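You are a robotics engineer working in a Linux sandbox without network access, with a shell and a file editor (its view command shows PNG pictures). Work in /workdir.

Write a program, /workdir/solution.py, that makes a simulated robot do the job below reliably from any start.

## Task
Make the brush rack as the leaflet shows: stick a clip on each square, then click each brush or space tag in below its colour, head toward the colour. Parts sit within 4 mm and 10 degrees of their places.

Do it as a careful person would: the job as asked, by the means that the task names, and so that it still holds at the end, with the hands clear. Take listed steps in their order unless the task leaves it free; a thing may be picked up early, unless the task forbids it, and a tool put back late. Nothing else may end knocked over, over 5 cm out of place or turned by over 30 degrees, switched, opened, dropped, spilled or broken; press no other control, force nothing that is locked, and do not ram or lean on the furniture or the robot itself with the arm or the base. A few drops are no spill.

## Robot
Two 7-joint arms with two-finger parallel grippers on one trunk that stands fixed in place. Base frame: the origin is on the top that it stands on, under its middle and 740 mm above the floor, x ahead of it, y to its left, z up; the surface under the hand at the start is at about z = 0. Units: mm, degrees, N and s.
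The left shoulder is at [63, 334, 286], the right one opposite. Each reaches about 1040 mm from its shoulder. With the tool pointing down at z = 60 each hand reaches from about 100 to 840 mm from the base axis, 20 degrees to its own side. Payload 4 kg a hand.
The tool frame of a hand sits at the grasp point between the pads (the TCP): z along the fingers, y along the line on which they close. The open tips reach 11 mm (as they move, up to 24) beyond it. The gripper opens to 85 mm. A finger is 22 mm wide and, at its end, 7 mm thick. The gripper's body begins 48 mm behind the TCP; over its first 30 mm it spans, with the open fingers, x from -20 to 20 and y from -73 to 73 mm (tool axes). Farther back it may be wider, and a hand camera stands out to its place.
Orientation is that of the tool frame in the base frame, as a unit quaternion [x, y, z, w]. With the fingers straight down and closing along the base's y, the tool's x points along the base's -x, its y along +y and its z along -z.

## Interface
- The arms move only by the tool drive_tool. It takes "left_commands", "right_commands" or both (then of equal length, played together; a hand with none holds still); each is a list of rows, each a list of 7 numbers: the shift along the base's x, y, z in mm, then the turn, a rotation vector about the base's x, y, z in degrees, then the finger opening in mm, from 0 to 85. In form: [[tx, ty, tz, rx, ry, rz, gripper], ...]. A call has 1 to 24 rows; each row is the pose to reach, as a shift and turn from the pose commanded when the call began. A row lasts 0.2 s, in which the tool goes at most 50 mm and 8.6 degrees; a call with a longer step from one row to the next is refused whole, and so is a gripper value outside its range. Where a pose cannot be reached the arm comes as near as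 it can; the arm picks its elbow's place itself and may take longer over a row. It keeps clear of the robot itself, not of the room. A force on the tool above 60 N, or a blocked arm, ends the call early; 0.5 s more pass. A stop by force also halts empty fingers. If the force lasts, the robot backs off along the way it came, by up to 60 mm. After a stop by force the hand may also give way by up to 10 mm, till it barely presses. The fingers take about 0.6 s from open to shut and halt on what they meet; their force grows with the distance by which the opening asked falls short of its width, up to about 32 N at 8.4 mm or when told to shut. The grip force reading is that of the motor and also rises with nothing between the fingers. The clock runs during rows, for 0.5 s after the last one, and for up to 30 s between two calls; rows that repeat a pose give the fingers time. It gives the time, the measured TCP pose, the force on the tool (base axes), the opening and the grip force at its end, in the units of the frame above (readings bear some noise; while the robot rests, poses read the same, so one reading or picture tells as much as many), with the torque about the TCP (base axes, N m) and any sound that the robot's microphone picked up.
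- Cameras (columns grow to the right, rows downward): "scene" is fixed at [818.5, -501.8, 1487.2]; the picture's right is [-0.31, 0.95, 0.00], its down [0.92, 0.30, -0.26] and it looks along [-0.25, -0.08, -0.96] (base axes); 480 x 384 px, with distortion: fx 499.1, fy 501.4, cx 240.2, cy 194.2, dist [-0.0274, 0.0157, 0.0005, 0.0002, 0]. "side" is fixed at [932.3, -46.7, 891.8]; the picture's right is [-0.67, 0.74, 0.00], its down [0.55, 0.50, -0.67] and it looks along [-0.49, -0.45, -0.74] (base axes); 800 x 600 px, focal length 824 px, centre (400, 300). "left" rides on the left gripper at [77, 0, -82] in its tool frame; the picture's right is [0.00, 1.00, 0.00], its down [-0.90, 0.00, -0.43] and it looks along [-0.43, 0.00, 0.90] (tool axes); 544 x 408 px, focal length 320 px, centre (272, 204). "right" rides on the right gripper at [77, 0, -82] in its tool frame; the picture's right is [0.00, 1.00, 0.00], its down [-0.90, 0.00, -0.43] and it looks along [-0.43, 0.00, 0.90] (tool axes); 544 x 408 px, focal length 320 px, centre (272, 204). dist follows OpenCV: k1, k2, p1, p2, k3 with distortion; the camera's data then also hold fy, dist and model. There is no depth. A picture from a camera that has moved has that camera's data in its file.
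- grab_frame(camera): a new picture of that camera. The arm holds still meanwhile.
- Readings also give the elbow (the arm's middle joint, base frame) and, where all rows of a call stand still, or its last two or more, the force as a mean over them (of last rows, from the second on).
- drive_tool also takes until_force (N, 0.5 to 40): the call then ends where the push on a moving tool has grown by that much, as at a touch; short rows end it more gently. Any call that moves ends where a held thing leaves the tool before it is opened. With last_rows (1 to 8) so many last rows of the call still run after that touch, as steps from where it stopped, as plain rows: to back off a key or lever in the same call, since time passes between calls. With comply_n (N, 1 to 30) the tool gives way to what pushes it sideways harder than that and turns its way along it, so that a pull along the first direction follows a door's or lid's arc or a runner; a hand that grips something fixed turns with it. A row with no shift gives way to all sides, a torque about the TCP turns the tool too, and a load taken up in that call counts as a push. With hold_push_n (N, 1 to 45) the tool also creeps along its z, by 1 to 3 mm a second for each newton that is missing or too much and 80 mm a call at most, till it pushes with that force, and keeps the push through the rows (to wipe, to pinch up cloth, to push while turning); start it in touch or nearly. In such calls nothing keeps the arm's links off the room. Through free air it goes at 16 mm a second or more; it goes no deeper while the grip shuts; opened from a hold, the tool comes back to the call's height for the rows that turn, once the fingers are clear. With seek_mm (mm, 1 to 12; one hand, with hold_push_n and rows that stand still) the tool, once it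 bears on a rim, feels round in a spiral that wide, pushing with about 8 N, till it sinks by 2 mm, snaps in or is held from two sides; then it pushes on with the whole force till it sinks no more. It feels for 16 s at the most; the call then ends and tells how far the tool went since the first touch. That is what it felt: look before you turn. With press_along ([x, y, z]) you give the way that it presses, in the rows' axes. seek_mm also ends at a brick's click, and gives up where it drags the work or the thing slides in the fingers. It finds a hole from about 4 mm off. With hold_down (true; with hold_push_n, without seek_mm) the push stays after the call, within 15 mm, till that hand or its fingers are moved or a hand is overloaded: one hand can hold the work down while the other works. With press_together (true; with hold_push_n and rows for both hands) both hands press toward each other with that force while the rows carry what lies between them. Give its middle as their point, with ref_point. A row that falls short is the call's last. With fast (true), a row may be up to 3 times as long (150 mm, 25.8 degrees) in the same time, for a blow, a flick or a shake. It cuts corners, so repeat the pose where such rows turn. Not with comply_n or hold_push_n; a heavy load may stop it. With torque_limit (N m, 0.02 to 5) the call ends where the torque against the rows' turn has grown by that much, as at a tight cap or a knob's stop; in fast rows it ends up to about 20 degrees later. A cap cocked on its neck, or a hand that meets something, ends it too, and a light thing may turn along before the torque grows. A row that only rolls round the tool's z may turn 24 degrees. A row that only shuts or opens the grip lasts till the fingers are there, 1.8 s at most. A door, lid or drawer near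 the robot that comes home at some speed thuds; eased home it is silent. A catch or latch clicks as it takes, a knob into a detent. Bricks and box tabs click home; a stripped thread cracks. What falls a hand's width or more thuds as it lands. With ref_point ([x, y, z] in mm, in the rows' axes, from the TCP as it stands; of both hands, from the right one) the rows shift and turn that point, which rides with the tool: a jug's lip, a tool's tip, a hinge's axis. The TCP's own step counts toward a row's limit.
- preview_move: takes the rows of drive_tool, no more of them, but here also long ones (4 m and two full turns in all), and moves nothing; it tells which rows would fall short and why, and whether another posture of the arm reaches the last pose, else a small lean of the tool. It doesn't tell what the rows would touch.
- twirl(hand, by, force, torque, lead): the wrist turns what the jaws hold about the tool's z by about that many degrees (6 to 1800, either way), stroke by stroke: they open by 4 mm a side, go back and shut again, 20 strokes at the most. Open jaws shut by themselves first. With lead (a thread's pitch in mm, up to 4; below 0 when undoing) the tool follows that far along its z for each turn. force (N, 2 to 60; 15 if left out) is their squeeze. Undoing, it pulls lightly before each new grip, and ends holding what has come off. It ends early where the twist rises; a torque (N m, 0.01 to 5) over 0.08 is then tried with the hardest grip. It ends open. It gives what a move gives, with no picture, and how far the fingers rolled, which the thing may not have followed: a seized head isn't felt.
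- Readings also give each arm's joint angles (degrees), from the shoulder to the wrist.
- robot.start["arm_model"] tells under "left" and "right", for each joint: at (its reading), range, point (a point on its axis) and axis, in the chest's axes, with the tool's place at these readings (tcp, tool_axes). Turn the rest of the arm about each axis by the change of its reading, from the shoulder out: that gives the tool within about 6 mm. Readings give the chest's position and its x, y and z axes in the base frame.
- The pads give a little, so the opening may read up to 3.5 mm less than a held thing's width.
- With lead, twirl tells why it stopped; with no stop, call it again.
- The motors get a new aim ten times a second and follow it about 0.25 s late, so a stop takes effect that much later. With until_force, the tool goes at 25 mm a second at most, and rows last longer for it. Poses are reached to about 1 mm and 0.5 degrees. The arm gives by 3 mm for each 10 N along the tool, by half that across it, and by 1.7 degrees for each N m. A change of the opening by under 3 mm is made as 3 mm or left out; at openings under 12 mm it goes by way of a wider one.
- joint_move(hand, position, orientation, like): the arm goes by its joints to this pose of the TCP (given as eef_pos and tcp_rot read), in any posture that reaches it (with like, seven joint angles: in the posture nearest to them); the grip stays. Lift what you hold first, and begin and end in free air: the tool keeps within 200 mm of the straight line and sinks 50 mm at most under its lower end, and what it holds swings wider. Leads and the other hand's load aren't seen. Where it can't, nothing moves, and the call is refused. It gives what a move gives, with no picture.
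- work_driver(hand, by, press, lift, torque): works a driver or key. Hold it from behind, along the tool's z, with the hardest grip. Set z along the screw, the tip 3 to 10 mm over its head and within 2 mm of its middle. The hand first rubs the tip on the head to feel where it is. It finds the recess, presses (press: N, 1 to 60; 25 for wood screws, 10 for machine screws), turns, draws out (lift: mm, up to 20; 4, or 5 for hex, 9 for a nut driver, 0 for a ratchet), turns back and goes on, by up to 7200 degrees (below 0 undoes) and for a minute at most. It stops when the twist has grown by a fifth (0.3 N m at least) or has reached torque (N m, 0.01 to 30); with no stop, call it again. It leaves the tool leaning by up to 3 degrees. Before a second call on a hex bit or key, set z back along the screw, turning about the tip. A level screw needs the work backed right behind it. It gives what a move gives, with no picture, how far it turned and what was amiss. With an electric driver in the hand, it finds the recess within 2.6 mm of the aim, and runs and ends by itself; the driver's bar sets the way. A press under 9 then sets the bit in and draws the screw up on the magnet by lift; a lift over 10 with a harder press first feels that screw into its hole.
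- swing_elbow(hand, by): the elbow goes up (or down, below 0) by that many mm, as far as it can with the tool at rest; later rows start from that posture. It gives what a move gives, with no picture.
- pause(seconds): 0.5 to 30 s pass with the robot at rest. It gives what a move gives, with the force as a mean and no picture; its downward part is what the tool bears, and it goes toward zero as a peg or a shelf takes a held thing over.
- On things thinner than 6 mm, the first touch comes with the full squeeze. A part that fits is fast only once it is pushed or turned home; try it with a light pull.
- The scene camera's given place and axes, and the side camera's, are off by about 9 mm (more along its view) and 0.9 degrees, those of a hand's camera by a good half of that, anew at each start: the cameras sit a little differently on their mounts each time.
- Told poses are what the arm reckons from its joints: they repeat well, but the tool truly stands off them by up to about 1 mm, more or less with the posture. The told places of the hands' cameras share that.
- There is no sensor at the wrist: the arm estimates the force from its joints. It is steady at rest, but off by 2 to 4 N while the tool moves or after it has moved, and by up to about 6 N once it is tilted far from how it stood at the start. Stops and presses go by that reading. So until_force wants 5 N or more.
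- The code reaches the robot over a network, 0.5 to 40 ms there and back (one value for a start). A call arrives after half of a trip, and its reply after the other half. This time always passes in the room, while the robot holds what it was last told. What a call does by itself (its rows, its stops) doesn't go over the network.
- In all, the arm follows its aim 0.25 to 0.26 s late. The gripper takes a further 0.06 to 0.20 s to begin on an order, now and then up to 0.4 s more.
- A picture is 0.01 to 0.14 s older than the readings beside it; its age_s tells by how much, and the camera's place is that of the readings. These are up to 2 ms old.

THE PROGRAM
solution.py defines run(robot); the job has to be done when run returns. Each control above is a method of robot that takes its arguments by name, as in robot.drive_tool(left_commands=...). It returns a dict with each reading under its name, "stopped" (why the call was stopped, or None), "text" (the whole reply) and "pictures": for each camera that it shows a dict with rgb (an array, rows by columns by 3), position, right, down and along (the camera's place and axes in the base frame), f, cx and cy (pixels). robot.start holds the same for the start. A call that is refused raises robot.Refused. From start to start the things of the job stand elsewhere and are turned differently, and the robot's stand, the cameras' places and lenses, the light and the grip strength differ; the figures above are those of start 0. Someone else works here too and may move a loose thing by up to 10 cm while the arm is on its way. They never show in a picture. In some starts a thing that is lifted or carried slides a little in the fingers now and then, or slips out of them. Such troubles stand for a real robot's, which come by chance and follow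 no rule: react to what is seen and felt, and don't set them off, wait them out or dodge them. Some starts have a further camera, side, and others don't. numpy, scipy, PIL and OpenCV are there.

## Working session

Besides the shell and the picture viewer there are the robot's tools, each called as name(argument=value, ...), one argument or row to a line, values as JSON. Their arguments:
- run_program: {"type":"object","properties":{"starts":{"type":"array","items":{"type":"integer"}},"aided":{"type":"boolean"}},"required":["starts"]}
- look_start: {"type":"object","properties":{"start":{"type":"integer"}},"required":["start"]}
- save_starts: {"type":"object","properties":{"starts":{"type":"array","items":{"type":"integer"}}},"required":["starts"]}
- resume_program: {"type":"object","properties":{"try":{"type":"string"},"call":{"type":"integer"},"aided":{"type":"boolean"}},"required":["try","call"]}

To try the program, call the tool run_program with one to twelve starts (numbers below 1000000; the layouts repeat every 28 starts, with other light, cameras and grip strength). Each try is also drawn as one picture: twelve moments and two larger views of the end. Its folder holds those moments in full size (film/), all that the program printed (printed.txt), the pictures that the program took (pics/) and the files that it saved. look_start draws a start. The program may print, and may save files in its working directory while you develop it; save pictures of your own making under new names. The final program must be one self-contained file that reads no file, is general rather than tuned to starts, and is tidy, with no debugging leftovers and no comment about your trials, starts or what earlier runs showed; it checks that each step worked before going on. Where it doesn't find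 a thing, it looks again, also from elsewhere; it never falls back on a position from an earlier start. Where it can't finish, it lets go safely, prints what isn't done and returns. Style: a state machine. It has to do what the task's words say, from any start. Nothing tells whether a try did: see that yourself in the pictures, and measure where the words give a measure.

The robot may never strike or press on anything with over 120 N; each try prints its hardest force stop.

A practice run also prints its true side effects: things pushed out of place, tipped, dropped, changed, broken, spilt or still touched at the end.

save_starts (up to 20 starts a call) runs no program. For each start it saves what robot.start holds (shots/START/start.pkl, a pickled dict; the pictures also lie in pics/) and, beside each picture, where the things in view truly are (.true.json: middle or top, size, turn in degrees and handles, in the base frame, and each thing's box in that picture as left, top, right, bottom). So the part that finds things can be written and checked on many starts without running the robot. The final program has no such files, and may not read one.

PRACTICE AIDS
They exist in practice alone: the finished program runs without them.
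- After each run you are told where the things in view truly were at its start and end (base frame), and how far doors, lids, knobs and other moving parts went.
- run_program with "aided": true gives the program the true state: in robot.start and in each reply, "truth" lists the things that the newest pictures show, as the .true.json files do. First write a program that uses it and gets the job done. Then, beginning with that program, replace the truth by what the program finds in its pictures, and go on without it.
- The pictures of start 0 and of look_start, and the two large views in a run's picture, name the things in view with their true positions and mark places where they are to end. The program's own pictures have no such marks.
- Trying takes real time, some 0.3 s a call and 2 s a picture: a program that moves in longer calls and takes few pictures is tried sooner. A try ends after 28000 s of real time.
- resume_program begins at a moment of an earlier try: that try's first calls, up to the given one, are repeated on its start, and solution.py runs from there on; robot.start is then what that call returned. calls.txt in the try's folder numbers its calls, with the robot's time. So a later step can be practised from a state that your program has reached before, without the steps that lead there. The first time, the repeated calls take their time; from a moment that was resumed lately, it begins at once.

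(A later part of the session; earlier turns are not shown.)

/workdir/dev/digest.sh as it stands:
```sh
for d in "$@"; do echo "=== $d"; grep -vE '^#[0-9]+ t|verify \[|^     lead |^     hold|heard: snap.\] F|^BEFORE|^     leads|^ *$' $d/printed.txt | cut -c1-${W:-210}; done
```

run_program(
  starts=[110,197,183,108,212,222,118,195,150,53,234,230],
  aided=true,
)

```text
start 110: the program ran to its end; ended at 1148 s after 761 calls; force stops 0; side effects: none; picture: runs/049_start110/film.png
truly, at the start (base frame, mm): beaded brush frame middle [324.0, -688.0, 15.0], turned 90.0 degrees; adhesive brush clip middle [470.0, -695.0, 15.0], turned -2.0 degrees; adhesive brush clip middle [403.0, -946.0, 15.0], turned -37.0 degrees; adhesive brush clip middle [526.0, -469.0, 15.0], turned 141.0 degrees; adhesive brush clip middle [534.0, -800.0, 15.0], turned -116.0 degrees; adhesive brush clip middle [525.0, -647.0, 15.0], turned -60.0 degrees; adhesive brush clip middle [516.0, -316.0, 15.0], turned 97.0 degrees; adhesive brush clip middle [535.0, -739.0, 15.0], turned -80.0 degrees; adhesive brush clip middle [454.0, -374.0, 15.0], turned -28.0 degrees; ink brush middle [392.0, -276.0, 20.0], turned 88.0 degrees; space tag middle [222.0, -306.0, 14.0], turned -173.0 degrees; ink brush middle [520.0, -981.0, 20.0], turned -2.0 degrees; ink brush middle [303.0, -438.0, 20.0], turned 88.0 degrees; space tag middle [404.0, -1046.0, 14.0], turned -53.0 degrees; ink brush middle [248.0, -1044.0, 20.0], turned 150.0 degrees; ink brush middle [298.0, -377.0, 20.0], turned 92.0 degrees
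truly, at the end (base frame, mm): beaded brush frame middle [325.0, -689.0, 15.0], turned 90.0 degrees; adhesive brush clip middle [303.0, -532.0, 24.0], turned -90.0 degrees; adhesive brush clip middle [303.0, -666.0, 24.0], turned -90.0 degrees; adhesive brush clip middle [302.0, -757.0, 24.0], turned 90.0 degrees; adhesive brush clip middle [303.0, -711.0, 24.0], turned -90.0 degrees; adhesive brush clip middle [303.0, -577.0, 24.0], turned -90.0 degrees; adhesive brush clip middle [303.0, -801.0, 24.0], turned 92.0 degrees; adhesive brush clip middle [302.0, -846.0, 24.0], turned -90.0 degrees; adhesive brush clip middle [303.0, -622.0, 24.0], turned -91.0 degrees; ink brush middle [320.0, -846.0, 29.0], turned 89.0 degrees; space tag middle [316.0, -801.0, 23.0], turned 89.0 degrees; ink brush middle [320.0, -757.0, 29.0], turned 90.0 degrees; ink brush middle [320.0, -712.0, 29.0], turned 86.0 degrees; space tag middle [317.0, -667.0, 23.0], turned 89.0 degrees; ink brush middle [321.0, -622.0, 29.0], turned 90.0 degrees; ink brush middle [321.0, -577.0, 29.0], turned 89.0 degrees

start 197: the program ran to its end; ended at 1990 s after 1121 calls; force stops 0; side effects: none; picture: runs/049_start197/film.png
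truly, at the start (base frame, mm): beaded brush frame middle [332.0, -650.0, 15.0], turned 90.0 degrees; adhesive brush clip middle [558.0, -900.0, 11.0], turned -141.0 degrees; adhesive brush clip middle [541.0, -565.0, 15.0], turned -22.0 degrees; adhesive brush clip middle [519.0, -435.0, 15.0], turned -175.0 degrees; adhesive brush clip middle [559.0, -854.0, 11.0], turned -161.0 degrees; adhesive brush clip middle [477.0, -875.0, 15.0], turned -10.0 degrees; adhesive brush clip middle [507.0, -657.0, 15.0], turned 21.0 degrees; adhesive brush clip middle [500.0, -530.0, 15.0], turned 90.0 degrees; adhesive brush clip middle [405.0, -228.0, 15.0], turned -136.0 degrees; ink brush middle [290.0, -274.0, 20.0], turned 91.0 degrees; space tag middle [508.0, -299.0, 14.0], turned 128.0 degrees; ink brush middle [315.0, -961.0, 20.0], turned 88.0 degrees; ink brush middle [310.0, -401.0, 20.0], turned 88.0 degrees; space tag middle [464.0, -1002.0, 14.0], turned 56.0 degrees; ink brush middle [354.0, -1084.0, 16.0], turned 71.0 degrees; ink brush middle [305.0, -339.0, 20.0], turned 92.0 degrees
truly, at the end (base frame, mm): beaded brush frame middle [333.0, -651.0, 15.0], turned 90.0 degrees; adhesive brush clip middle [571.0, -901.0, 7.0], turned -145.0 degrees; adhesive brush clip middle [310.0, -719.0, 24.0], turned -90.0 degrees; adhesive brush clip middle [311.0, -674.0, 24.0], turned 90.0 degrees; adhesive brush clip middle [311.0, -629.0, 24.0], turned 90.0 degrees; adhesive brush clip middle [310.0, -809.0, 24.0], turned -90.0 degrees; adhesive brush clip middle [310.0, -584.0, 24.0], turned -90.0 degrees; adhesive brush clip middle [311.0, -494.0, 24.0], turned 91.0 degrees; adhesive brush clip middle [310.0, -764.0, 24.0], turned 90.0 degrees; ink brush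 middle [328.0, -809.0, 29.0], turned 90.0 degrees; space tag middle [324.0, -764.0, 23.0], turned 89.0 degrees; ink brush middle [328.0, -719.0, 29.0], turned 90.0 degrees; ink brush middle [328.0, -674.0, 29.0], turned 89.0 degrees; space tag middle [324.0, -629.0, 23.0], turned 91.0 degrees; ink brush middle [328.0, -584.0, 29.0], turned 90.0 degrees; ink brush middle [305.0, -340.0, 20.0], turned 92.0 degrees

start 183: the program ran to its end; ended at 1296 s after 820 calls; force stops 0; side effects: none; picture: runs/049_start183/film.png
truly, at the start (base frame, mm): beaded brush frame middle [328.0, -648.0, 15.0], turned 91.0 degrees; adhesive brush clip middle [513.0, -755.0, 15.0], turned -152.0 degrees; adhesive brush clip middle [556.0, -641.0, 10.0], turned 116.0 degrees; adhesive brush clip middle [476.0, -673.0, 15.0], turned 29.0 degrees; adhesive brush clip middle [477.0, -539.0, 15.0], turned -148.0 degrees; adhesive brush clip middle [415.0, -909.0, 15.0], turned -89.0 degrees; adhesive brush clip middle [511.0, -454.0, 15.0], turned -118.0 degrees; adhesive brush clip middle [553.0, -833.0, 12.0], turned 128.0 degrees; adhesive brush clip middle [495.0, -618.0, 15.0], turned -54.0 degrees; ink brush middle [397.0, -229.0, 19.0], turned 179.0 degrees; space tag middle [504.0, -361.0, 14.0], turned -73.0 degrees; ink brush middle [365.0, -953.0, 20.0], turned -94.0 degrees; ink brush middle [301.0, -399.0, 20.0], turned 89.0 degrees; space tag middle [517.0, -900.0, 14.0], turned -99.0 degrees; ink brush middle [332.0, -1066.0, 19.0], turned 52.0 degrees; ink brush middle [272.0, -269.0, 20.0], turned 125.0 degrees
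truly, at the end (base frame, mm): beaded brush frame middle [328.0, -649.0, 15.0], turned 91.0 degrees; adhesive brush clip middle [305.0, -583.0, 24.0], turned 91.0 degrees; adhesive brush clip middle [307.0, -672.0, 24.0], turned -89.0 degrees; adhesive brush clip middle [306.0, -627.0, 24.0], turned -89.0 degrees; adhesive brush clip middle [304.0, -538.0, 24.0], turned 91.0 degrees; adhesive brush clip middle [309.0, -807.0, 24.0], turned -89.0 degrees; adhesive brush clip middle [308.0, -763.0, 24.0], turned 91.0 degrees; adhesive brush clip middle [308.0, -717.0, 24.0], turned 91.0 degrees; adhesive brush clip middle [303.0, -492.0, 24.0], turned -89.0 degrees; ink brush middle [327.0, -807.0, 29.0], turned 91.0 degrees; space tag middle [322.0, -763.0, 23.0], turned 91.0 degrees; ink brush middle [325.0, -717.0, 29.0], turned 92.0 degrees; ink brush middle [324.0, -672.0, 29.0], turned 91.0 degrees; space tag middle [319.0, -627.0, 23.0], turned 90.0 degrees; ink brush middle [323.0, -582.0, 29.0], turned 91.0 degrees; ink brush middle [322.0, -537.0, 29.0], turned 91.0 degrees

start 108: the program ran to its end; ended at 1402 s after 864 calls; force stops 0; side effects: none; picture: runs/049_start108/film.png
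truly, at the start (base frame, mm): beaded brush frame middle [332.0, -700.0, 15.0], turned 90.0 degrees; adhesive brush clip middle [447.0, -944.0, 15.0], turned 8.0 degrees; adhesive brush clip middle [530.0, -1076.0, 15.0], turned -101.0 degrees; adhesive brush clip middle [512.0, -736.0, 15.0], turned -63.0 degrees; adhesive brush clip middle [517.0, -475.0, 15.0], turned -57.0 degrees; adhesive brush clip middle [484.0, -679.0, 15.0], turned -110.0 degrees; adhesive brush clip middle [559.0, -347.0, 11.0], turned 75.0 degrees; adhesive brush clip middle [500.0, -614.0, 15.0], turned 50.0 degrees; adhesive brush clip middle [380.0, -282.0, 15.0], turned -136.0 degrees; ink brush middle [315.0, -331.0, 20.0], turned 87.0 degrees; space tag middle [466.0, -332.0, 14.0], turned 69.0 degrees; ink brush middle [171.0, -1028.0, 16.0], turned -90.0 degrees; ink brush middle [310.0, -451.0, 20.0], turned 88.0 degrees; space tag middle [506.0, -914.0, 14.0], turned 157.0 degrees; ink brush middle [209.0, -1118.0, 18.0], turned -48.0 degrees; ink brush middle [194.0, -344.0, 12.0], turned 1.0 degrees
truly, at the end (base frame, mm): beaded brush frame middle [333.0, -701.0, 15.0], turned 90.0 degrees; adhesive brush clip middle [310.0, -858.0, 24.0], turned -90.0 degrees; adhesive brush clip middle [310.0, -768.0, 24.0], turned -90.0 degrees; adhesive brush clip middle [310.0, -633.0, 25.0], turned -89.0 degrees; adhesive brush clip middle [311.0, -813.0, 24.0], turned -90.0 degrees; adhesive brush clip middle [310.0, -679.0, 24.0], turned -90.0 degrees; adhesive brush clip middle [310.0, -589.0, 24.0], turned -90.0 degrees; adhesive brush clip middle [310.0, -544.0, 24.0], turned -90.0 degrees; adhesive brush clip middle [310.0, -724.0, 24.0], turned 90.0 degrees; ink brush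 middle [328.0, -858.0, 29.0], turned 89.0 degrees; space tag middle [324.0, -813.0, 23.0], turned 89.0 degrees; ink brush middle [328.0, -769.0, 29.0], turned 89.0 degrees; ink brush middle [328.0, -724.0, 29.0], turned 90.0 degrees; space tag middle [323.0, -678.0, 23.0], turned 91.0 degrees; ink brush middle [328.0, -632.0, 30.0], turned 92.0 degrees; ink brush middle [328.0, -589.0, 29.0], turned 90.0 degrees

start 212: the program ran to its end; ended at 1853 s after 1042 calls; force stops 0; side effects: none; picture: runs/049_start212/film.png
truly, at the start (base frame, mm): beaded brush frame middle [326.0, -661.0, 15.0], turned 89.0 degrees; adhesive brush clip middle [546.0, -644.0, 13.0], turned 106.0 degrees; adhesive brush clip middle [479.0, -913.0, 15.0], turned -79.0 degrees; adhesive brush clip middle [539.0, -574.0, 15.0], turned 135.0 degrees; adhesive brush clip middle [536.0, -427.0, 15.0], turned -144.0 degrees; adhesive brush clip middle [411.0, -928.0, 15.0], turned -170.0 degrees; adhesive brush clip middle [416.0, -364.0, 15.0], turned -138.0 degrees; adhesive brush clip middle [362.0, -287.0, 15.0], turned -138.0 degrees; adhesive brush clip middle [495.0, -422.0, 15.0], turned 30.0 degrees; ink brush middle [433.0, -259.0, 20.0], turned -176.0 degrees; space tag middle [531.0, -369.0, 14.0], turned 88.0 degrees; ink brush middle [204.0, -1032.0, 19.0], turned -156.0 degrees; ink brush middle [307.0, -411.0, 20.0], turned 87.0 degrees; space tag middle [498.0, -1023.0, 14.0], turned -82.0 degrees; ink brush middle [344.0, -1082.0, 18.0], turned -128.0 degrees; ink brush middle [244.0, -302.0, 20.0], turned -64.0 degrees
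truly, at the end (base frame, mm): beaded brush frame middle [328.0, -662.0, 15.0], turned 89.0 degrees; adhesive brush clip middle [307.0, -505.0, 24.0], turned -90.0 degrees; adhesive brush clip middle [304.0, -774.0, 24.0], turned -90.0 degrees; adhesive brush clip middle [306.0, -550.0, 24.0], turned 91.0 degrees; adhesive brush clip middle [306.0, -595.0, 24.0], turned 90.0 degrees; adhesive brush clip middle [306.0, -640.0, 24.0], turned 89.0 degrees; adhesive brush clip middle [304.0, -820.0, 24.0], turned 90.0 degrees; adhesive brush clip middle [306.0, -684.0, 24.0], turned 89.0 degrees; adhesive brush clip middle [305.0, -730.0, 24.0], turned -90.0 degrees; ink brush middle [322.0, -820.0, 29.0], turned 89.0 degrees; space tag middle [317.0, -775.0, 23.0], turned 90.0 degrees; ink brush middle [323.0, -730.0, 29.0], turned 90.0 degrees; ink brush middle [324.0, -685.0, 29.0], turned 89.0 degrees; space tag middle [319.0, -640.0, 23.0], turned 89.0 degrees; ink brush middle [324.0, -596.0, 29.0], turned 89.0 degrees; ink brush middle [324.0, -550.0, 29.0], turned 89.0 degrees

start 222: the program ran to its end; ended at 1199 s after 785 calls; force stops 0; side effects: none; picture: runs/049_start222/film.png
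truly, at the start (base frame, mm): beaded brush frame middle [324.0, -688.0, 15.0], turned 90.0 degrees; adhesive brush clip middle [470.0, -695.0, 15.0], turned -2.0 degrees; adhesive brush clip middle [403.0, -946.0, 15.0], turned -37.0 degrees; adhesive brush clip middle [526.0, -469.0, 15.0], turned 141.0 degrees; adhesive brush clip middle [534.0, -800.0, 15.0], turned -116.0 degrees; adhesive brush clip middle [525.0, -647.0, 15.0], turned -60.0 degrees; adhesive brush clip middle [516.0, -316.0, 15.0], turned 97.0 degrees; adhesive brush clip middle [535.0, -739.0, 15.0], turned -80.0 degrees; adhesive brush clip middle [454.0, -374.0, 15.0], turned -28.0 degrees; ink brush middle [392.0, -276.0, 20.0], turned 88.0 degrees; space tag middle [222.0, -306.0, 14.0], turned -173.0 degrees; ink brush middle [520.0, -981.0, 20.0], turned -2.0 degrees; ink brush middle [303.0, -438.0, 20.0], turned 88.0 degrees; space tag middle [404.0, -1046.0, 14.0], turned -53.0 degrees; ink brush middle [248.0, -1044.0, 20.0], turned 150.0 degrees; ink brush middle [298.0, -377.0, 20.0], turned 92.0 degrees
truly, at the end (base frame, mm): beaded brush frame middle [325.0, -689.0, 15.0], turned 90.0 degrees; adhesive brush clip middle [303.0, -532.0, 24.0], turned -90.0 degrees; adhesive brush clip middle [302.0, -757.0, 24.0], turned -90.0 degrees; adhesive brush clip middle [303.0, -712.0, 24.0], turned 90.0 degrees; adhesive brush clip middle [303.0, -622.0, 24.0], turned -91.0 degrees; adhesive brush clip middle [303.0, -577.0, 24.0], turned -90.0 degrees; adhesive brush clip middle [302.0, -801.0, 24.0], turned 89.0 degrees; adhesive brush clip middle [302.0, -846.0, 24.0], turned -90.0 degrees; adhesive brush clip middle [303.0, -667.0, 24.0], turned -90.0 degrees; ink brush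 middle [319.0, -846.0, 29.0], turned 89.0 degrees; space tag middle [315.0, -801.0, 23.0], turned 90.0 degrees; ink brush middle [320.0, -757.0, 29.0], turned 90.0 degrees; ink brush middle [321.0, -712.0, 29.0], turned 90.0 degrees; space tag middle [316.0, -666.0, 23.0], turned 91.0 degrees; ink brush middle [321.0, -622.0, 29.0], turned 90.0 degrees; ink brush middle [321.0, -577.0, 29.0], turned 90.0 degrees

start 118: the program ran to its end; ended at 1443 s after 882 calls; force stops 0; side effects: none; picture: runs/049_start118/film.png
truly, at the start (base frame, mm): beaded brush frame middle [332.0, -650.0, 15.0], turned 90.0 degrees; adhesive brush clip middle [408.0, -891.0, 15.0], turned -28.0 degrees; adhesive brush clip middle [411.0, -1006.0, 15.0], turned 13.0 degrees; adhesive brush clip middle [550.0, -600.0, 13.0], turned 100.0 degrees; adhesive brush clip middle [556.0, -863.0, 11.0], turned -44.0 degrees; adhesive brush clip middle [544.0, -816.0, 15.0], turned -140.0 degrees; adhesive brush clip middle [502.0, -466.0, 15.0], turned 37.0 degrees; adhesive brush clip middle [419.0, -421.0, 15.0], turned 103.0 degrees; adhesive brush clip middle [494.0, -365.0, 15.0], turned 100.0 degrees; ink brush middle [362.0, -233.0, 20.0], turned -81.0 degrees; space tag middle [534.0, -264.0, 14.0], turned -35.0 degrees; ink brush middle [225.0, -1087.0, 12.0], turned 83.0 degrees; ink brush middle [265.0, -386.0, 20.0], turned 87.0 degrees; space tag middle [502.0, -1013.0, 14.0], turned 99.0 degrees; ink brush middle [193.0, -960.0, 12.0], turned 2.0 degrees; ink brush middle [305.0, -339.0, 20.0], turned 92.0 degrees
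truly, at the end (base frame, mm): beaded brush frame middle [332.0, -651.0, 15.0], turned 90.0 degrees; adhesive brush clip middle [310.0, -628.0, 24.0], turned -89.0 degrees; adhesive brush clip middle [310.0, -764.0, 24.0], turned -90.0 degrees; adhesive brush clip middle [310.0, -538.0, 24.0], turned 90.0 degrees; adhesive brush clip middle [310.0, -584.0, 24.0], turned -90.0 degrees; adhesive brush clip middle [310.0, -674.0, 24.0], turned 90.0 degrees; adhesive brush clip middle [310.0, -494.0, 24.0], turned -90.0 degrees; adhesive brush clip middle [310.0, -808.0, 24.0], turned 90.0 degrees; adhesive brush clip middle [310.0, -719.0, 24.0], turned 90.0 degrees; ink brush middle [328.0, -808.0, 29.0], turned 89.0 degrees; space tag middle [323.0, -764.0, 23.0], turned 89.0 degrees; ink brush middle [328.0, -719.0, 29.0], turned 90.0 degrees; ink brush middle [328.0, -674.0, 29.0], turned 90.0 degrees; space tag middle [324.0, -628.0, 23.0], turned 91.0 degrees; ink brush middle [328.0, -584.0, 29.0], turned 90.0 degrees; ink brush middle [328.0, -538.0, 29.0], turned 90.0 degrees

start 195: the program ran to its end; ended at 2557 s after 1269 calls; force stops 0; side effects: none; picture: runs/049_start195/film.png
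truly, at the start (base frame, mm): beaded brush frame middle [332.0, -650.0, 15.0], turned 90.0 degrees; adhesive brush clip middle [540.0, -789.0, 15.0], turned 33.0 degrees; adhesive brush clip middle [507.0, -859.0, 15.0], turned -78.0 degrees; adhesive brush clip middle [540.0, -637.0, 15.0], turned 33.0 degrees; adhesive brush clip middle [532.0, -440.0, 15.0], turned 178.0 degrees; adhesive brush clip middle [514.0, -396.0, 15.0], turned -142.0 degrees; adhesive brush clip middle [489.0, -674.0, 15.0], turned 99.0 degrees; adhesive brush clip middle [443.0, -391.0, 15.0], turned 161.0 degrees; adhesive brush clip middle [540.0, -686.0, 15.0], turned 133.0 degrees; ink brush middle [231.0, -271.0, 20.0], turned -83.0 degrees; space tag middle [468.0, -288.0, 14.0], turned -55.0 degrees; ink brush middle [190.0, -977.0, 16.0], turned -111.0 degrees; ink brush middle [193.0, -407.0, 16.0], turned -87.0 degrees; space tag middle [469.0, -973.0, 14.0], turned -51.0 degrees; ink brush middle [323.0, -1076.0, 20.0], turned 80.0 degrees; ink brush middle [305.0, -339.0, 20.0], turned 92.0 degrees
truly, at the end (base frame, mm): beaded brush frame middle [333.0, -651.0, 15.0], turned 90.0 degrees; adhesive brush clip middle [310.0, -675.0, 24.0], turned -90.0 degrees; adhesive brush clip middle [310.0, -628.0, 24.0], turned -90.0 degrees; adhesive brush clip middle [540.0, -638.0, 15.0], turned 33.0 degrees; adhesive brush clip middle [311.0, -719.0, 24.0], turned 90.0 degrees; adhesive brush clip middle [310.0, -809.0, 24.0], turned 90.0 degrees; adhesive brush clip middle [310.0, -583.0, 24.0], turned 90.0 degrees; adhesive brush clip middle [310.0, -764.0, 24.0], turned 90.0 degrees; adhesive brush clip middle [534.0, -693.0, 15.0], turned 121.0 degrees; ink brush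 middle [328.0, -809.0, 29.0], turned 90.0 degrees; space tag middle [324.0, -764.0, 23.0], turned 91.0 degrees; ink brush middle [328.0, -720.0, 29.0], turned 89.0 degrees; ink brush middle [328.0, -674.0, 29.0], turned 92.0 degrees; space tag middle [323.0, -628.0, 23.0], turned 88.0 degrees; ink brush middle [328.0, -583.0, 29.0], turned 89.0 degrees; ink brush middle [305.0, -340.0, 20.0], turned 92.0 degrees

start 150: the program ran to its end; ended at 1280 s after 816 calls; force stops 0; side effects: none; picture: runs/049_start150/film.png
truly, at the start (base frame, mm): beaded brush frame middle [330.0, -655.0, 15.0], turned 90.0 degrees; adhesive brush clip middle [487.0, -916.0, 15.0], turned 4.0 degrees; adhesive brush clip middle [519.0, -1044.0, 15.0], turned -18.0 degrees; adhesive brush clip middle [479.0, -639.0, 15.0], turned -1.0 degrees; adhesive brush clip middle [422.0, -904.0, 15.0], turned 50.0 degrees; adhesive brush clip middle [505.0, -850.0, 15.0], turned 7.0 degrees; adhesive brush clip middle [480.0, -395.0, 15.0], turned 7.0 degrees; adhesive brush clip middle [511.0, -487.0, 15.0], turned 77.0 degrees; adhesive brush clip middle [557.0, -628.0, 11.0], turned -18.0 degrees; ink brush middle [312.0, -286.0, 20.0], turned 87.0 degrees; space tag middle [517.0, -303.0, 14.0], turned 166.0 degrees; ink brush middle [280.0, -915.0, 20.0], turned 109.0 degrees; ink brush middle [331.0, -412.0, 20.0], turned -78.0 degrees; space tag middle [494.0, -978.0, 14.0], turned 52.0 degrees; ink brush middle [304.0, -1024.0, 20.0], turned 93.0 degrees; ink brush middle [319.0, -332.0, 20.0], turned -86.0 degrees
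truly, at the end (base frame, mm): beaded brush frame middle [330.0, -657.0, 15.0], turned 90.0 degrees; adhesive brush clip middle [309.0, -770.0, 24.0], turned -90.0 degrees; adhesive brush clip middle [309.0, -814.0, 24.0], turned 90.0 degrees; adhesive brush clip middle [308.0, -545.0, 24.0], turned -89.0 degrees; adhesive brush clip middle [309.0, -724.0, 24.0], turned 90.0 degrees; adhesive brush clip middle [308.0, -635.0, 24.0], turned -89.0 degrees; adhesive brush clip middle [307.0, -680.0, 24.0], turned -89.0 degrees; adhesive brush clip middle [308.0, -589.0, 24.0], turned 90.0 degrees; adhesive brush clip middle [308.0, -499.0, 24.0], turned -90.0 degrees; ink brush middle [326.0, -814.0, 29.0], turned 90.0 degrees; space tag middle [322.0, -770.0, 23.0], turned 90.0 degrees; ink brush middle [326.0, -724.0, 29.0], turned 90.0 degrees; ink brush middle [325.0, -680.0, 29.0], turned 90.0 degrees; space tag middle [322.0, -636.0, 23.0], turned 89.0 degrees; ink brush middle [325.0, -589.0, 29.0], turned 87.0 degrees; ink brush middle [325.0, -545.0, 29.0], turned 90.0 degrees

start 53: the program ran to its end; ended at 1419 s after 864 calls; force stops 0; side effects: none; picture: runs/049_start53/film.png
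truly, at the start (base frame, mm): beaded brush frame middle [334.0, -653.0, 15.0], turned 90.0 degrees; adhesive brush clip middle [468.0, -1033.0, 15.0], turned 59.0 degrees; adhesive brush clip middle [529.0, -805.0, 15.0], turned 151.0 degrees; adhesive brush clip middle [462.0, -387.0, 15.0], turned -92.0 degrees; adhesive brush clip middle [551.0, -654.0, 14.0], turned 27.0 degrees; adhesive brush clip middle [541.0, -741.0, 15.0], turned -1.0 degrees; adhesive brush clip middle [537.0, -446.0, 15.0], turned -4.0 degrees; adhesive brush clip middle [279.0, -296.0, 15.0], turned -76.0 degrees; adhesive brush clip middle [500.0, -674.0, 15.0], turned 25.0 degrees; ink brush middle [451.0, -267.0, 20.0], turned -61.0 degrees; space tag middle [535.0, -389.0, 14.0], turned -104.0 degrees; ink brush middle [333.0, -1019.0, 20.0], turned 146.0 degrees; ink brush middle [312.0, -403.0, 20.0], turned 88.0 degrees; space tag middle [535.0, -1006.0, 14.0], turned -6.0 degrees; ink brush middle [195.0, -1056.0, 12.0], turned -173.0 degrees; ink brush middle [308.0, -342.0, 20.0], turned 92.0 degrees
truly, at the end (base frame, mm): beaded brush frame middle [334.0, -654.0, 15.0], turned 90.0 degrees; adhesive brush clip middle [312.0, -720.0, 24.0], turned -90.0 degrees; adhesive brush clip middle [313.0, -586.0, 24.0], turned 90.0 degrees; adhesive brush clip middle [313.0, -766.0, 24.0], turned -90.0 degrees; adhesive brush clip middle [313.0, -542.0, 24.0], turned -89.0 degrees; adhesive brush clip middle [312.0, -810.0, 24.0], turned -90.0 degrees; adhesive brush clip middle [313.0, -675.0, 24.0], turned -90.0 degrees; adhesive brush clip middle [312.0, -631.0, 24.0], turned 90.0 degrees; adhesive brush clip middle [313.0, -496.0, 24.0], turned -90.0 degrees; ink brush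 middle [330.0, -810.0, 29.0], turned 90.0 degrees; space tag middle [326.0, -766.0, 23.0], turned 90.0 degrees; ink brush middle [330.0, -721.0, 29.0], turned 89.0 degrees; ink brush middle [330.0, -676.0, 29.0], turned 90.0 degrees; space tag middle [326.0, -631.0, 23.0], turned 89.0 degrees; ink brush middle [331.0, -586.0, 29.0], turned 89.0 degrees; ink brush middle [330.0, -542.0, 29.0], turned 90.0 degrees

start 234: the program ran to its end; ended at 1515 s after 921 calls; force stops 0; side effects: none; picture: runs/049_start234/film.png
truly, at the start (base frame, mm): beaded brush frame middle [330.0, -655.0, 15.0], turned 90.0 degrees; adhesive brush clip middle [487.0, -916.0, 15.0], turned 4.0 degrees; adhesive brush clip middle [519.0, -1044.0, 15.0], turned -18.0 degrees; adhesive brush clip middle [479.0, -639.0, 15.0], turned -1.0 degrees; adhesive brush clip middle [422.0, -904.0, 15.0], turned 50.0 degrees; adhesive brush clip middle [506.0, -850.0, 15.0], turned 7.0 degrees; adhesive brush clip middle [481.0, -395.0, 15.0], turned 7.0 degrees; adhesive brush clip middle [511.0, -487.0, 15.0], turned 77.0 degrees; adhesive brush clip middle [557.0, -628.0, 11.0], turned -18.0 degrees; ink brush middle [312.0, -286.0, 20.0], turned 87.0 degrees; space tag middle [518.0, -303.0, 14.0], turned 166.0 degrees; ink brush middle [281.0, -915.0, 20.0], turned 109.0 degrees; ink brush middle [331.0, -412.0, 20.0], turned -78.0 degrees; space tag middle [494.0, -978.0, 14.0], turned 52.0 degrees; ink brush middle [304.0, -1024.0, 20.0], turned 93.0 degrees; ink brush middle [319.0, -332.0, 20.0], turned -86.0 degrees
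truly, at the end (base frame, mm): beaded brush frame middle [331.0, -657.0, 15.0], turned 90.0 degrees; adhesive brush clip middle [309.0, -679.0, 24.0], turned -90.0 degrees; adhesive brush clip middle [310.0, -814.0, 24.0], turned -90.0 degrees; adhesive brush clip middle [309.0, -500.0, 24.0], turned -89.0 degrees; adhesive brush clip middle [309.0, -769.0, 24.0], turned 90.0 degrees; adhesive brush clip middle [309.0, -634.0, 24.0], turned -89.0 degrees; adhesive brush clip middle [309.0, -725.0, 24.0], turned -90.0 degrees; adhesive brush clip middle [309.0, -589.0, 24.0], turned 90.0 degrees; adhesive brush clip middle [309.0, -544.0, 24.0], turned -90.0 degrees; ink brush middle [327.0, -814.0, 29.0], turned 88.0 degrees; space tag middle [323.0, -769.0, 23.0], turned 90.0 degrees; ink brush middle [327.0, -725.0, 29.0], turned 90.0 degrees; ink brush middle [327.0, -679.0, 29.0], turned 90.0 degrees; space tag middle [322.0, -634.0, 23.0], turned 90.0 degrees; ink brush middle [327.0, -589.0, 29.0], turned 90.0 degrees; ink brush middle [327.0, -544.0, 29.0], turned 90.0 degrees

start 230: the program ran to its end; ended at 1621 s after 940 calls; force stops 0; side effects: none; picture: runs/049_start230/film.png
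truly, at the start (base frame, mm): beaded brush frame middle [332.0, -650.0, 15.0], turned 90.0 degrees; adhesive brush clip middle [408.0, -891.0, 15.0], turned -28.0 degrees; adhesive brush clip middle [411.0, -1006.0, 15.0], turned 13.0 degrees; adhesive brush clip middle [550.0, -600.0, 13.0], turned 100.0 degrees; adhesive brush clip middle [556.0, -863.0, 11.0], turned -44.0 degrees; adhesive brush clip middle [544.0, -816.0, 15.0], turned -140.0 degrees; adhesive brush clip middle [502.0, -466.0, 15.0], turned 37.0 degrees; adhesive brush clip middle [419.0, -421.0, 15.0], turned 103.0 degrees; adhesive brush clip middle [494.0, -365.0, 15.0], turned 100.0 degrees; ink brush middle [362.0, -233.0, 20.0], turned -81.0 degrees; space tag middle [534.0, -264.0, 14.0], turned -35.0 degrees; ink brush middle [225.0, -1087.0, 12.0], turned 83.0 degrees; ink brush middle [265.0, -386.0, 20.0], turned 87.0 degrees; space tag middle [502.0, -1013.0, 14.0], turned 99.0 degrees; ink brush middle [193.0, -960.0, 12.0], turned 2.0 degrees; ink brush middle [305.0, -339.0, 20.0], turned 92.0 degrees
truly, at the end (base frame, mm): beaded brush frame middle [333.0, -651.0, 15.0], turned 90.0 degrees; adhesive brush clip middle [311.0, -674.0, 24.0], turned -90.0 degrees; adhesive brush clip middle [310.0, -719.0, 24.0], turned -90.0 degrees; adhesive brush clip middle [311.0, -494.0, 24.0], turned 90.0 degrees; adhesive brush clip middle [310.0, -539.0, 24.0], turned -90.0 degrees; adhesive brush clip middle [310.0, -629.0, 24.0], turned 91.0 degrees; adhesive brush clip middle [311.0, -584.0, 24.0], turned -90.0 degrees; adhesive brush clip middle [310.0, -764.0, 24.0], turned 90.0 degrees; adhesive brush clip middle [311.0, -808.0, 24.0], turned 90.0 degrees; ink brush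 middle [328.0, -808.0, 29.0], turned 90.0 degrees; space tag middle [323.0, -764.0, 23.0], turned 91.0 degrees; ink brush middle [328.0, -719.0, 29.0], turned 90.0 degrees; ink brush middle [328.0, -674.0, 29.0], turned 90.0 degrees; space tag middle [324.0, -629.0, 23.0], turned 92.0 degrees; ink brush middle [328.0, -584.0, 29.0], turned 90.0 degrees; ink brush middle [328.0, -539.0, 29.0], turned 89.0 degrees
```

```bash
cd /workdir; W=130 sh dev/digest.sh runs/049_* | grep -vE "SLID|SPENT|held thing left|^The rack" | uniq -c | cut -c5-
```

```text
  1 === runs/049_start108
  1 grasp, the brush or tag of square 6: the part slipped out of the fingers
  1 SUMMARY calls 860 sim 1399 s real 1543 s mishaps 1 fitted 16
  1 AUDIT before n=15 bad=[('brush', 5, -5.0, 1.5, 30.0, 2.0, 7), ('clip', 5, -23.0, 0.5, 25.0, 1.0, 7)]
  1 === runs/049_start110
  1 SUMMARY calls 757 sim 1145 s real 1277 s mishaps 0 fitted 16
  1 AUDIT before n=15 bad=[]
  1 === runs/049_start118
  1 place, the clip of square 3: the part slipped out of the fingers
  1      #267 ["stopped in row 16 (right hand): the force on the tool changed by as much as was asked; the commanded pose now lies on 
  1 grasp, the brush or tag of square 1: the part isn't where it was
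  1 set_aside, the brush or tag of square 1: the part slipped out of the fingers
  1 place, the brush or tag of square 2: the part slipped out of the fingers
  1 SUMMARY calls 878 sim 1440 s real 1574 s mishaps 4 fitted 16
  1 AUDIT before n=15 bad=[]
  1 === runs/049_start150
  1 SUMMARY calls 812 sim 1277 s real 1450 s mishaps 0 fitted 16
  1 AUDIT before n=15 bad=[]
  1 === runs/049_start183
  1      #177 ["stopped in row 16 (right hand): the force on the tool changed by as much as was asked; the commanded pose now lies on 
  1 place, the brush or tag of square 8: the part slipped out of the fingers
  1 SUMMARY calls 816 sim 1293 s real 1455 s mishaps 1 fitted 16
  1 AUDIT before n=15 bad=[]
  1 === runs/049_start195
  1 grasp, the clip of square 2: the fingers didn't close on the part as they should
  2 place, the clip of square 3: the part slipped out of the fingers
  1 grasp, the clip of square 5: the fingers can't get at the part
  4 grasp, the clip of square 7: the fingers can't get at the part
  1 grasp, the clip of square 7: the fingers didn't close on the part as they should
  2 grasp, the clip of square 7: the fingers can't get at the part
  6 grasp, the clip of square 8: the fingers can't get at the part
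  1 set_aside, the brush or tag of square 5: the part slipped out of the fingers
  1 Not done: the clip of square 7, the clip of square 8, the brush or tag of square 7, the brush or tag of square 8
  1 SUMMARY calls 1265 sim 2554 s real 2844 s mishaps 18 fitted 12
  1 AUDIT before n=15 bad=[('brush', 10, -28.0, 18.5, 20.0, 2.0, 0), ('clip', 3, 201.0, -19.5, 15.0, 31.0, 0), ('clip', 4, 207.0, -9.5
  1 === runs/049_start197
  1 grasp, the clip of square 6: the fingers didn't close on the part as they should
  1 grasp, the clip of square 6: the fingers can't get at the part
  7 grasp, the clip of square 7: the fingers can't get at the part
  1 grasp, the clip of square 7: the fingers didn't close on the part as they should
  8 grasp, the clip of square 7: the fingers can't get at the part
  1 Not done: the clip of square 7, the brush or tag of square 7
  1 SUMMARY calls 1117 sim 1987 s real 2261 s mishaps 18 fitted 14
  1 AUDIT before n=15 bad=[('brush', 10, -28.0, 18.5, 20.0, 2.0, 0), ('clip', -2, 238.0, -2.5, 7.0, -55.0, 0)]
  1 === runs/049_start212
  1      #89 ["stopped in row 16 (right hand): the force on the tool changed by as much as was asked; the commanded pose now lies on t
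  1 grasp, the brush or tag of square 6: the fingers didn't close on the part as they should
  1 SUMMARY calls 1038 sim 1850 s real 2101 s mishaps 1 fitted 16
  1 AUDIT before n=15 bad=[]
  1 === runs/049_start222
  1 SUMMARY calls 781 sim 1196 s real 1346 s mishaps 0 fitted 16
  1 AUDIT before n=15 bad=[]
  1 === runs/049_start230
  2 place, the clip of square 4: the part slipped out of the fingers
  1 place, the brush or tag of square 7: the part slipped out of the fingers
  1 set_aside, the brush or tag of square 7: the part slipped out of the fingers
  1 SUMMARY calls 936 sim 1618 s real 1832 s mishaps 4 fitted 16
  1 AUDIT before n=15 bad=[]
  1 === runs/049_start234
  1 place, the clip of square 1: the part slipped out of the fingers
  1      #469 ["stopped in row 16 (right hand): the force on the tool changed by as much as was asked; the commanded pose now lies on 
  1      #791 ["stopped in row 12 (right hand): the force on the tool changed by as much as was asked; the commanded pose now lies on 
  1 place, the brush or tag of square 2: the part met something over its place
  1      #794 ["stopped in row 15 (right hand): the force on the tool changed by as much as was asked; the commanded pose now lies on 
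  1 SUMMARY calls 917 sim 1512 s real 1688 s mishaps 2 fitted 16
  1 AUDIT before n=15 bad=[]
  1 === runs/049_start53
  1      #679 ['heard: pop'] F [-0.8, 1.2, 21.4] w 0.0 [314.0, -540.1, 53.9]
  1 SUMMARY calls 860 sim 1415 s real 1579 s mishaps 0 fitted 16
  1 AUDIT before n=15 bad=[]
```

```bash
cd /workdir; grep -E "^     lead clip.*-> clip|^     hold|^grasp" runs/049_start195/printed.txt | sed -e 's/lead clip at.*-> clip at//' | cut -c1-150 | grep -B1 -E "^grasp|rough" | grep -v "^--" | head -60; echo; grep -E "^     lead clip.*-> clip|^     hold|^grasp" runs/049_start197/printed.txt | sed -e 's/lead clip at.*-> clip at//' | cut -c1-150 | grep -B1 -E "^grasp|rough" | grep -v "^--" | grep -v "can't get" | head -40
```

```text
      [ 539.5 -687. ] head -137 tilt 0 z 8.0 s 0.46 | true clip [540.0, -686.0, 15.0] yaw 133.0 tilt 0
     hold 1 rough [-62.  57.   0.  95. -76.  52. 157.] room 72 lean 51 askew [ 2.2 17.8] w 1.9 pred [ 539.8 -687.5   14. ] 10 | true clip [542.0, -691
grasp, the clip of square 2: the fingers didn't close on the part as they should
      [ 538.9 -790.3] head 122 tilt 0 z 8.0 s 0.44 | true clip [540.0, -789.0, 15.0] yaw 33.0 tilt 0
     hold 0 rough [-42.  65.   0.  48.   5.  69.  72.] room 83 lean 5 askew [ 0. -0.] w 10.1 pred [ 538.8 -790.3   64.8] 0 | true clip [540.0, -789.0,
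      [ 539.8 -638.1] head 123 tilt 0 z 8.0 s 0.43 | true clip [540.0, -637.0, 15.0] yaw 33.0 tilt 0
grasp, the clip of square 5: the fingers can't get at the part
      [ 532.9 -693.3] head -149 tilt 0 z 8.0 s 0.47 | true clip [533.0, -693.0, 15.0] yaw 121.0 tilt 0
grasp, the clip of square 7: the fingers can't get at the part
      [ 539.7 -638.2] head 123 tilt 0 z 8.0 s 0.45 | true clip [540.0, -637.0, 15.0] yaw 33.0 tilt 0
grasp, the clip of square 7: the fingers can't get at the part
      [ 539.7 -638. ] head 123 tilt 0 z 8.0 s 0.45 | true clip [540.0, -637.0, 15.0] yaw 33.0 tilt 0
grasp, the clip of square 7: the fingers can't get at the part
      [ 532.9 -693.2] head 31 tilt 0 z 8.0 s 0.48 | true clip [533.0, -693.0, 15.0] yaw 121.0 tilt 0
grasp, the clip of square 7: the fingers can't get at the part
      [ 309.5 -583.3] head 0 tilt 0 z 17.0 s 0.37 | true clip [310.0, -583.0, 24.0] yaw 90.0 tilt 0
     hold 0 rough [-45.  31.   0. 123.   0.  27. -45.] room 92 lean 0 askew [ 0. -0.] w 0.0 pred [ 309.5 -583.3   23. ] 0 | true clip [310.0, -583.0, 
grasp, the clip of square 7: the fingers didn't close on the part as they should
      [ 539.7 -637.9] head 122 tilt 0 z 8.0 s 0.44 | true clip [540.0, -637.0, 15.0] yaw 33.0 tilt 0
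grasp, the clip of square 7: the fingers can't get at the part
      [ 533.1 -693. ] head 31 tilt 0 z 8.0 s 0.48 | true clip [533.0, -693.0, 15.0] yaw 121.0 tilt 0
grasp, the clip of square 7: the fingers can't get at the part
      [ 539.7 -638.1] head 123 tilt 0 z 8.0 s 0.46 | true clip [540.0, -637.0, 15.0] yaw 33.0 tilt 0
grasp, the clip of square 8: the fingers can't get at the part
      [ 533.2 -693.3] head -149 tilt 0 z 8.0 s 0.46 | true clip [533.0, -693.0, 15.0] yaw 121.0 tilt 0
grasp, the clip of square 8: the fingers can't get at the part
      [ 539.6 -637.3] head -57 tilt 0 z 8.0 s 0.42 | true clip [540.0, -637.0, 15.0] yaw 33.0 tilt 0
grasp, the clip of square 8: the fingers can't get at the part
      [ 533.2 -693.5] head 31 tilt 0 z 8.0 s 0.45 | true clip [533.0, -693.0, 15.0] yaw 121.0 tilt 0
grasp, the clip of square 8: the fingers can't get at the part
      [ 539.7 -638.4] head 123 tilt 0 z 8.0 s 0.45 | true clip [540.0, -637.0, 15.0] yaw 33.0 tilt 0
grasp, the clip of square 8: the fingers can't get at the part
      [ 532.8 -693.2] head 31 tilt 0 z 8.0 s 0.46 | true clip [533.0, -693.0, 15.0] yaw 121.0 tilt 0
grasp, the clip of square 8: the fingers can't get at the part
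     hold 1 rough [ 15.  29.   0. 140.  -3.  15.  -6.] room 119 lean 5 askew [0. 0.] w 22.8 pred [ 230.5 -272.4   66.7] 0 | true brush [231.0, -272.0,
     hold 0 direct [-12.  33.   0. 128.   0.  19.  26.] room 106 lean 0 askew [0. 0.] w 19.2 pred [ 411.7 -390.8   66.9] 0 | true brush [412.0, -390.0
     hold 0 rough [-81.  61.   0.  57.   0.  61.  59.] room 27 lean 0 askew [ 0.  -1.3] w 19.2 pred [ 189.3 -978.6   71.3] 5 | true brush [190.0, -978
     hold 0 direct [ -8.  35.   0. 122.   0.  23.  25.] room 108 lean 0 askew [ 0. -0.] w 19.2 pred [ 392.7 -392.1   66.8] 0 | true brush [393.0, -392
     hold 1 rough [-18.  37.   0. 142.  15.  28.  23.] room 61 lean 27 askew [-17.8  -2.4] w 25.7 pred [ 110.9 -417.8   67.8] 10 | true brush [110.0, 
     hold 0 direct [ -8.  32.   0. 129.   0.  18.   9.] room 108 lean 0 askew [-0.  0.] w 19.2 pred [ 411.2 -377.7   66.7] 0 | true brush [412.0, -377
     hold 1 rough [-84.  77.   0.  24. -25.  73.  80.] room 14 lean 25 askew [ 0. -0.] w 22.8 pred [  323.8 -1077.2    66.7] 0 | true brush [324.0, -1
     hold 0 direct [  4.  37.   0. 117.   0.  27.  30.] room 116 lean 0 askew [0. 0.] w 22.1 pred [ 467.4 -288.8   66. ] 0 | true tag [468.0, -288.0, 
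     hold 3 rough [-62.  58.   0.  71. -15.  21.  23.] room 71 lean 30 askew [-0. -0.] w 42.7 pred [ 468.5 -974.4   66. ] 0 | true tag [469.0, -974.0,
     hold 3 rough [14. 59.  0. 82. 32. 76. 28.] room 127 lean 45 askew [-0.2 -0.2] w 42.7 pred [ 468.8 -393.8   66.7] 170 | true tag [469.0, -393.0, 6
     hold 3 rough [ 19.  43.   0. 113.  48.  47.  31.] room 127 lean 35 askew [0.1 0.2] w 42.7 pred [ 432.4 -380.4   71.3] 88 | true tag [432.0, -380.

      [ 559.  -854.1] head -73 tilt 18 z 4.6 s 0.38 | true clip [560.0, -853.0, 10.0] yaw -161.0 tilt 23
     hold 0 rough [-48.  74.   0.  27.  -5.  77.  66.] room 33 lean 5 askew [-0.1  1.1] w 9.9 pred [ 559.3 -854.1   68. ] 18 | true clip [560.0, -853.
      [ 558.4 -900.8] head -54 tilt 17 z 5.5 s 0.42 | true clip [559.0, -900.0, 11.0] yaw -141.0 tilt 17
     hold 1 rough [-45.  69.   0.  39.  10.  61. -41.] room 37 lean 15 askew [-31.8   4.4] w 0.0 pred [ 559.2 -900.5   11.1] 9 | true clip [571.0, -90
grasp, the clip of square 6: the fingers didn't close on the part as they should
      [ 570.3 -900.5] head 125 tilt 0 z 0.0 s 0.36 | true clip [571.0, -901.0, 7.0] yaw -145.0 tilt 0
      [ 570.3 -900.7] head 125 tilt 0 z 0.0 s 0.36 | true clip [571.0, -901.0, 7.0] yaw -145.0 tilt 0
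      [ 570.3 -900.7] head 125 tilt 0 z 0.0 s 0.36 | true clip [571.0, -901.0, 7.0] yaw -145.0 tilt 0
      [ 570.4 -900.9] head 125 tilt 0 z 0.0 s 0.34 | true clip [571.0, -901.0, 7.0] yaw -145.0 tilt 0
      [ 570.2 -900.7] head 125 tilt 0 z 0.0 s 0.36 | true clip [571.0, -901.0, 7.0] yaw -145.0 tilt 0
      [ 570.4 -900.5] head 125 tilt 0 z 0.0 s 0.35 | true clip [571.0, -901.0, 7.0] yaw -145.0 tilt 0
      [ 570.2 -900.8] head -55 tilt 0 z 0.0 s 0.35 | true clip [571.0, -901.0, 7.0] yaw -145.0 tilt 0
      [ 570.4 -900.7] head 125 tilt 0 z 0.0 s 0.35 | true clip [571.0, -901.0, 7.0] yaw -145.0 tilt 0
      [ 570.4 -901.4] head 125 tilt 1 z 2.5 s 0.35 | true clip [571.0, -901.0, 7.0] yaw -145.0 tilt 0
     hold 1 rough [-45.  75.   0.  25.   7.  72. -10.] room 35 lean 11 askew [-0.8  4.4] w 0.0 pred [ 570.2 -901.6    8.5] 5 | true clip [571.0, -901.
grasp, the clip of square 7: the fingers didn't close on the part as they should
      [ 570.3 -900.6] head -55 tilt 0 z 0.0 s 0.34 | true clip [571.0, -901.0, 7.0] yaw -145.0 tilt 0
      [ 570.2 -900.6] head 125 tilt 0 z 0.0 s 0.35 | true clip [571.0, -901.0, 7.0] yaw -145.0 tilt 0
      [ 570.4 -900.6] head 125 tilt 0 z 0.0 s 0.36 | true clip [571.0, -901.0, 7.0] yaw -145.0 tilt 0
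      [ 570.2 -900.9] head 125 tilt 0 z 0.0 s 0.35 | true clip [571.0, -901.0, 7.0] yaw -145.0 tilt 0
      [ 570.4 -900.7] head 125 tilt 0 z 0.0 s 0.36 | true clip [571.0, -901.0, 7.0] yaw -145.0 tilt 0
      [ 569.8 -901.1] head 125 tilt 0 z 0.0 s 0.34 | true clip [571.0, -901.0, 7.0] yaw -145.0 tilt 0
      [ 570.4 -900.8] head 125 tilt 0 z 0.0 s 0.35 | true clip [571.0, -901.0, 7.0] yaw -145.0 tilt 0
      [ 570.2 -901. ] head 125 tilt 0 z 0.0 s 0.36 | true clip [571.0, -901.0, 7.0] yaw -145.0 tilt 0
     hold 0 direct [-25.  43.   0.  98.   0.  38. -66.] room 57 lean 0 askew [ 0. -0.] w 9.9 pred [ 499.5 -530.4   64.8] 0 | true clip [499.0, -530.0,
     hold 0 rough [ 11.  31.   0. 135.  -3.  19.  -8.] room 75 lean 5 askew [-0. -0.] w 19.2 pred [ 290.5 -274.5   66.6] 0 | true brush [289.0, -274.0
     hold 0 direct [-15.  31.   0. 136.   0.  14.  12.] room 62 lean 0 askew [ 0. -0.] w 19.2 pred [ 310.4 -401.6   66.5] 0 | true brush [310.0, -402.
     hold 1 rough [-83.  76.   0.  28. -31.  68.  72.] room 0 lean 30 askew [ 4.8 -8.3] w 23.7 pred [  353.6 -1085.4    70.6] 7 | true brush [355.0, -
     hold 0 direct [  3.  35.   0. 120.   0.  25. -77.] room 72 lean 0 askew [0. 0.] w 19.2 pred [ 441.6 -341.    66.9] 0 | true brush [442.0, -341.0,
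     hold 0 rough [-65.  63.   0.  52.  -2.  69.  67.] room 26 lean 5 askew [-0.   1.3] w 18.3 pred [ 305.8 -900.9   66.6] 5 | true clip [310.0, -809.
     hold 0 direct [  5.  42.   0. 102.   0.  36.  32.] room 75 lean 0 askew [ 0. -0.] w 22.0 pred [ 508.2 -299.8   66.2] 0 | true tag [508.0, -300.0,
     hold 0 rough [-62.  74.   0.  31. -11.  58.  32.] room 23 lean 20 askew [-0. -0.] w 22.0 pred [  464.6 -1003.5    66.1] 0 | true tag [464.0, -100
```

```bash
cd /workdir; grep -A7 -E "^#[0-9]+ t[0-9]+ .*\(5, 5\)" runs/049_start108/printed.txt | cut -c1-190 | tail -22; echo; grep -B12 -A8 "heard: pop" runs/049_start53/printed.txt | cut -c1-170
```

```text
grasp, the brush or tag of square 6: the part slipped out of the fingers
#559 t902 RECOVER (5, 5)
#559 t902 SEARCH (5, 5)
#562 t908 INSPECT (5, 5)
     lead brush at [  202.6 -1119.4] head -139 tilt 7 z 8.1 s 0.97 -> brush at [  202.5 -1119. ] head -138 tilt 4 z 6.7 s 0.97 | true brush [204.0, -1119.0, 17.0] yaw -48.0 tilt 3
#566 t913 GRASP (5, 5)
     hold 1 rough [-72.  75.   0.  26.  13.  69. -71.] room 64 lean 16 askew [-1.4  5. ] w 22.9 pred [  203.1 -1119.4    69.8] 6 | true brush [203.0, -1118.0, 76.0] yaw -48.0 tilt 7
#573 t930 SET_ASIDE (5, 5)
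#580 t946 INSPECT (5, 5)
     lead brush at [ 383.7 -420.8] head -135 tilt 0 z 8.7 s 1.00 -> brush at [ 383.3 -421.2] head -135 tilt 0 z 8.0 s 0.95 | true brush [384.0, -421.0, 20.0] yaw -45.0 tilt 0
#585 t957 GRASP (5, 5)
     hold 0 direct [-20.  32.   0. 130.   0.  18.  65.] room 136 lean 0 askew [0. 0.] w 19.1 pred [ 383.6 -420.8   66.8] 0 | true brush [383.0, -420.0, 73.0] yaw -45.0 tilt 0
#591 t969 PLACE (5, 5)
     #593 SLID [-0.1  1.7  0.5] tilt 0 -> 9 w 18.9
#598 t988 FASTEN (5, 5)
     #601 verify [-1.1  2.2  0. ] head 1.5 tilt 0.0 s 0.86
     #607 ['heard: snap'] F [-2.6, 3.3, 13.5] w 0.0 [324.4, -634.2, 50.4]
     #620 verify [-0.7  1.1  0. ] head 1.6 tilt 0.0 s 0.86
#620 t1014 INSPECT (6, 6)
     lead brush at [ 197.7 -343.9] head -90 tilt 3 z 7.2 s 0.84 -> brush at [ 194.8 -344.3] head -89 tilt 0 z 0.0 s 0.90 | true brush [194.0, -344.0, 12.0] yaw 1.0 tilt 0
#626 t1027 GRASP (6, 6)
     hold 4 rough [  9.  35.   0. 140.  -7.  30.  -1.] room 153 lean 25 askew [0. 0.] w 34.9 pred [ 195.4 -344.3   66.7] 0 | true brush [195.0, -343.0, 73.0] yaw 1.0 tilt 0

#618 t1055 FASTEN (5, 5)
     #621 verify [-0.1  0.3  0. ] head -0.4 tilt 0.0 s 0.93
     #628 ['heard: snap'] F [-1.4, 0.4, 15.6] w 0.0 [328.3, -585.9, 49.4]
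     #642 verify [ 0.4 -0.3  0. ] head -0.4 tilt 0.0 s 0.93
#642 t1082 INSPECT (6, 6)
     lead brush at [ 307.5 -341.5] head 2 tilt 0 z 8.0 s 0.98 -> brush at [ 308.1 -342.1] head 2 tilt 0 z 8.0 s 0.98 | true brush [308.0, -342.0, 20.0] yaw 92.0 tilt 0
#648 t1094 GRASP (6, 6)
     hold 0 direct [ -2.  30.   0. 138.   0.  12.   4.] room 89 lean 0 askew [-0. -0.] w 19.2 pred [ 308.3 -342.1   66.5] 0 | true brush [308.0, -342.0, 73.0] yaw 92.0 ti
#654 t1106 PLACE (6, 6)
#660 t1116 FASTEN (6, 6)
     #663 verify [-0.6 -0.2  0. ] head 0.0 tilt 0.0 s 0.92
     #670 ['heard: snap'] F [-1.8, 1.4, 16.3] w 0.0 [328.4, -539.6, 49.2]
     #679 ['heard: pop'] F [-0.8, 1.2, 21.4] w 0.0 [314.0, -540.1, 53.9]
     #680 ['heard: snap'] F [-1.7, 1.8, 26.6] w 0.0 [314.0, -540.1, 53.8]
     #684 verify [-0.3 -0.5  0. ] head 0.1 tilt 0.0 s 0.92
#684 t1142 INSPECT (7, 7)
     lead brush at [ 305.8 -901.8] head 1 tilt 2 z 9.1 s 0.93 -> brush at [ 306.7 -902.7] head 0 tilt 2 z 9.5 s 0.92 | true clip [312.0, -810.0, 24.0] yaw -90.0 tilt 0
#690 t1152 GRASP (7, 7)
     hold 0 rough [-64.  59.   0.  60.   0.  60.  65.] room 43 lean 0 askew [ 0. -2.] w 19.2 pred [ 306.4 -902.7   66.6] 1 | true clip [312.0, -810.0, 24.0] yaw -90.0 til
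#696 t1165 SET_ASIDE (7, 7)
#700 t1173 INSPECT (7, 7)
```

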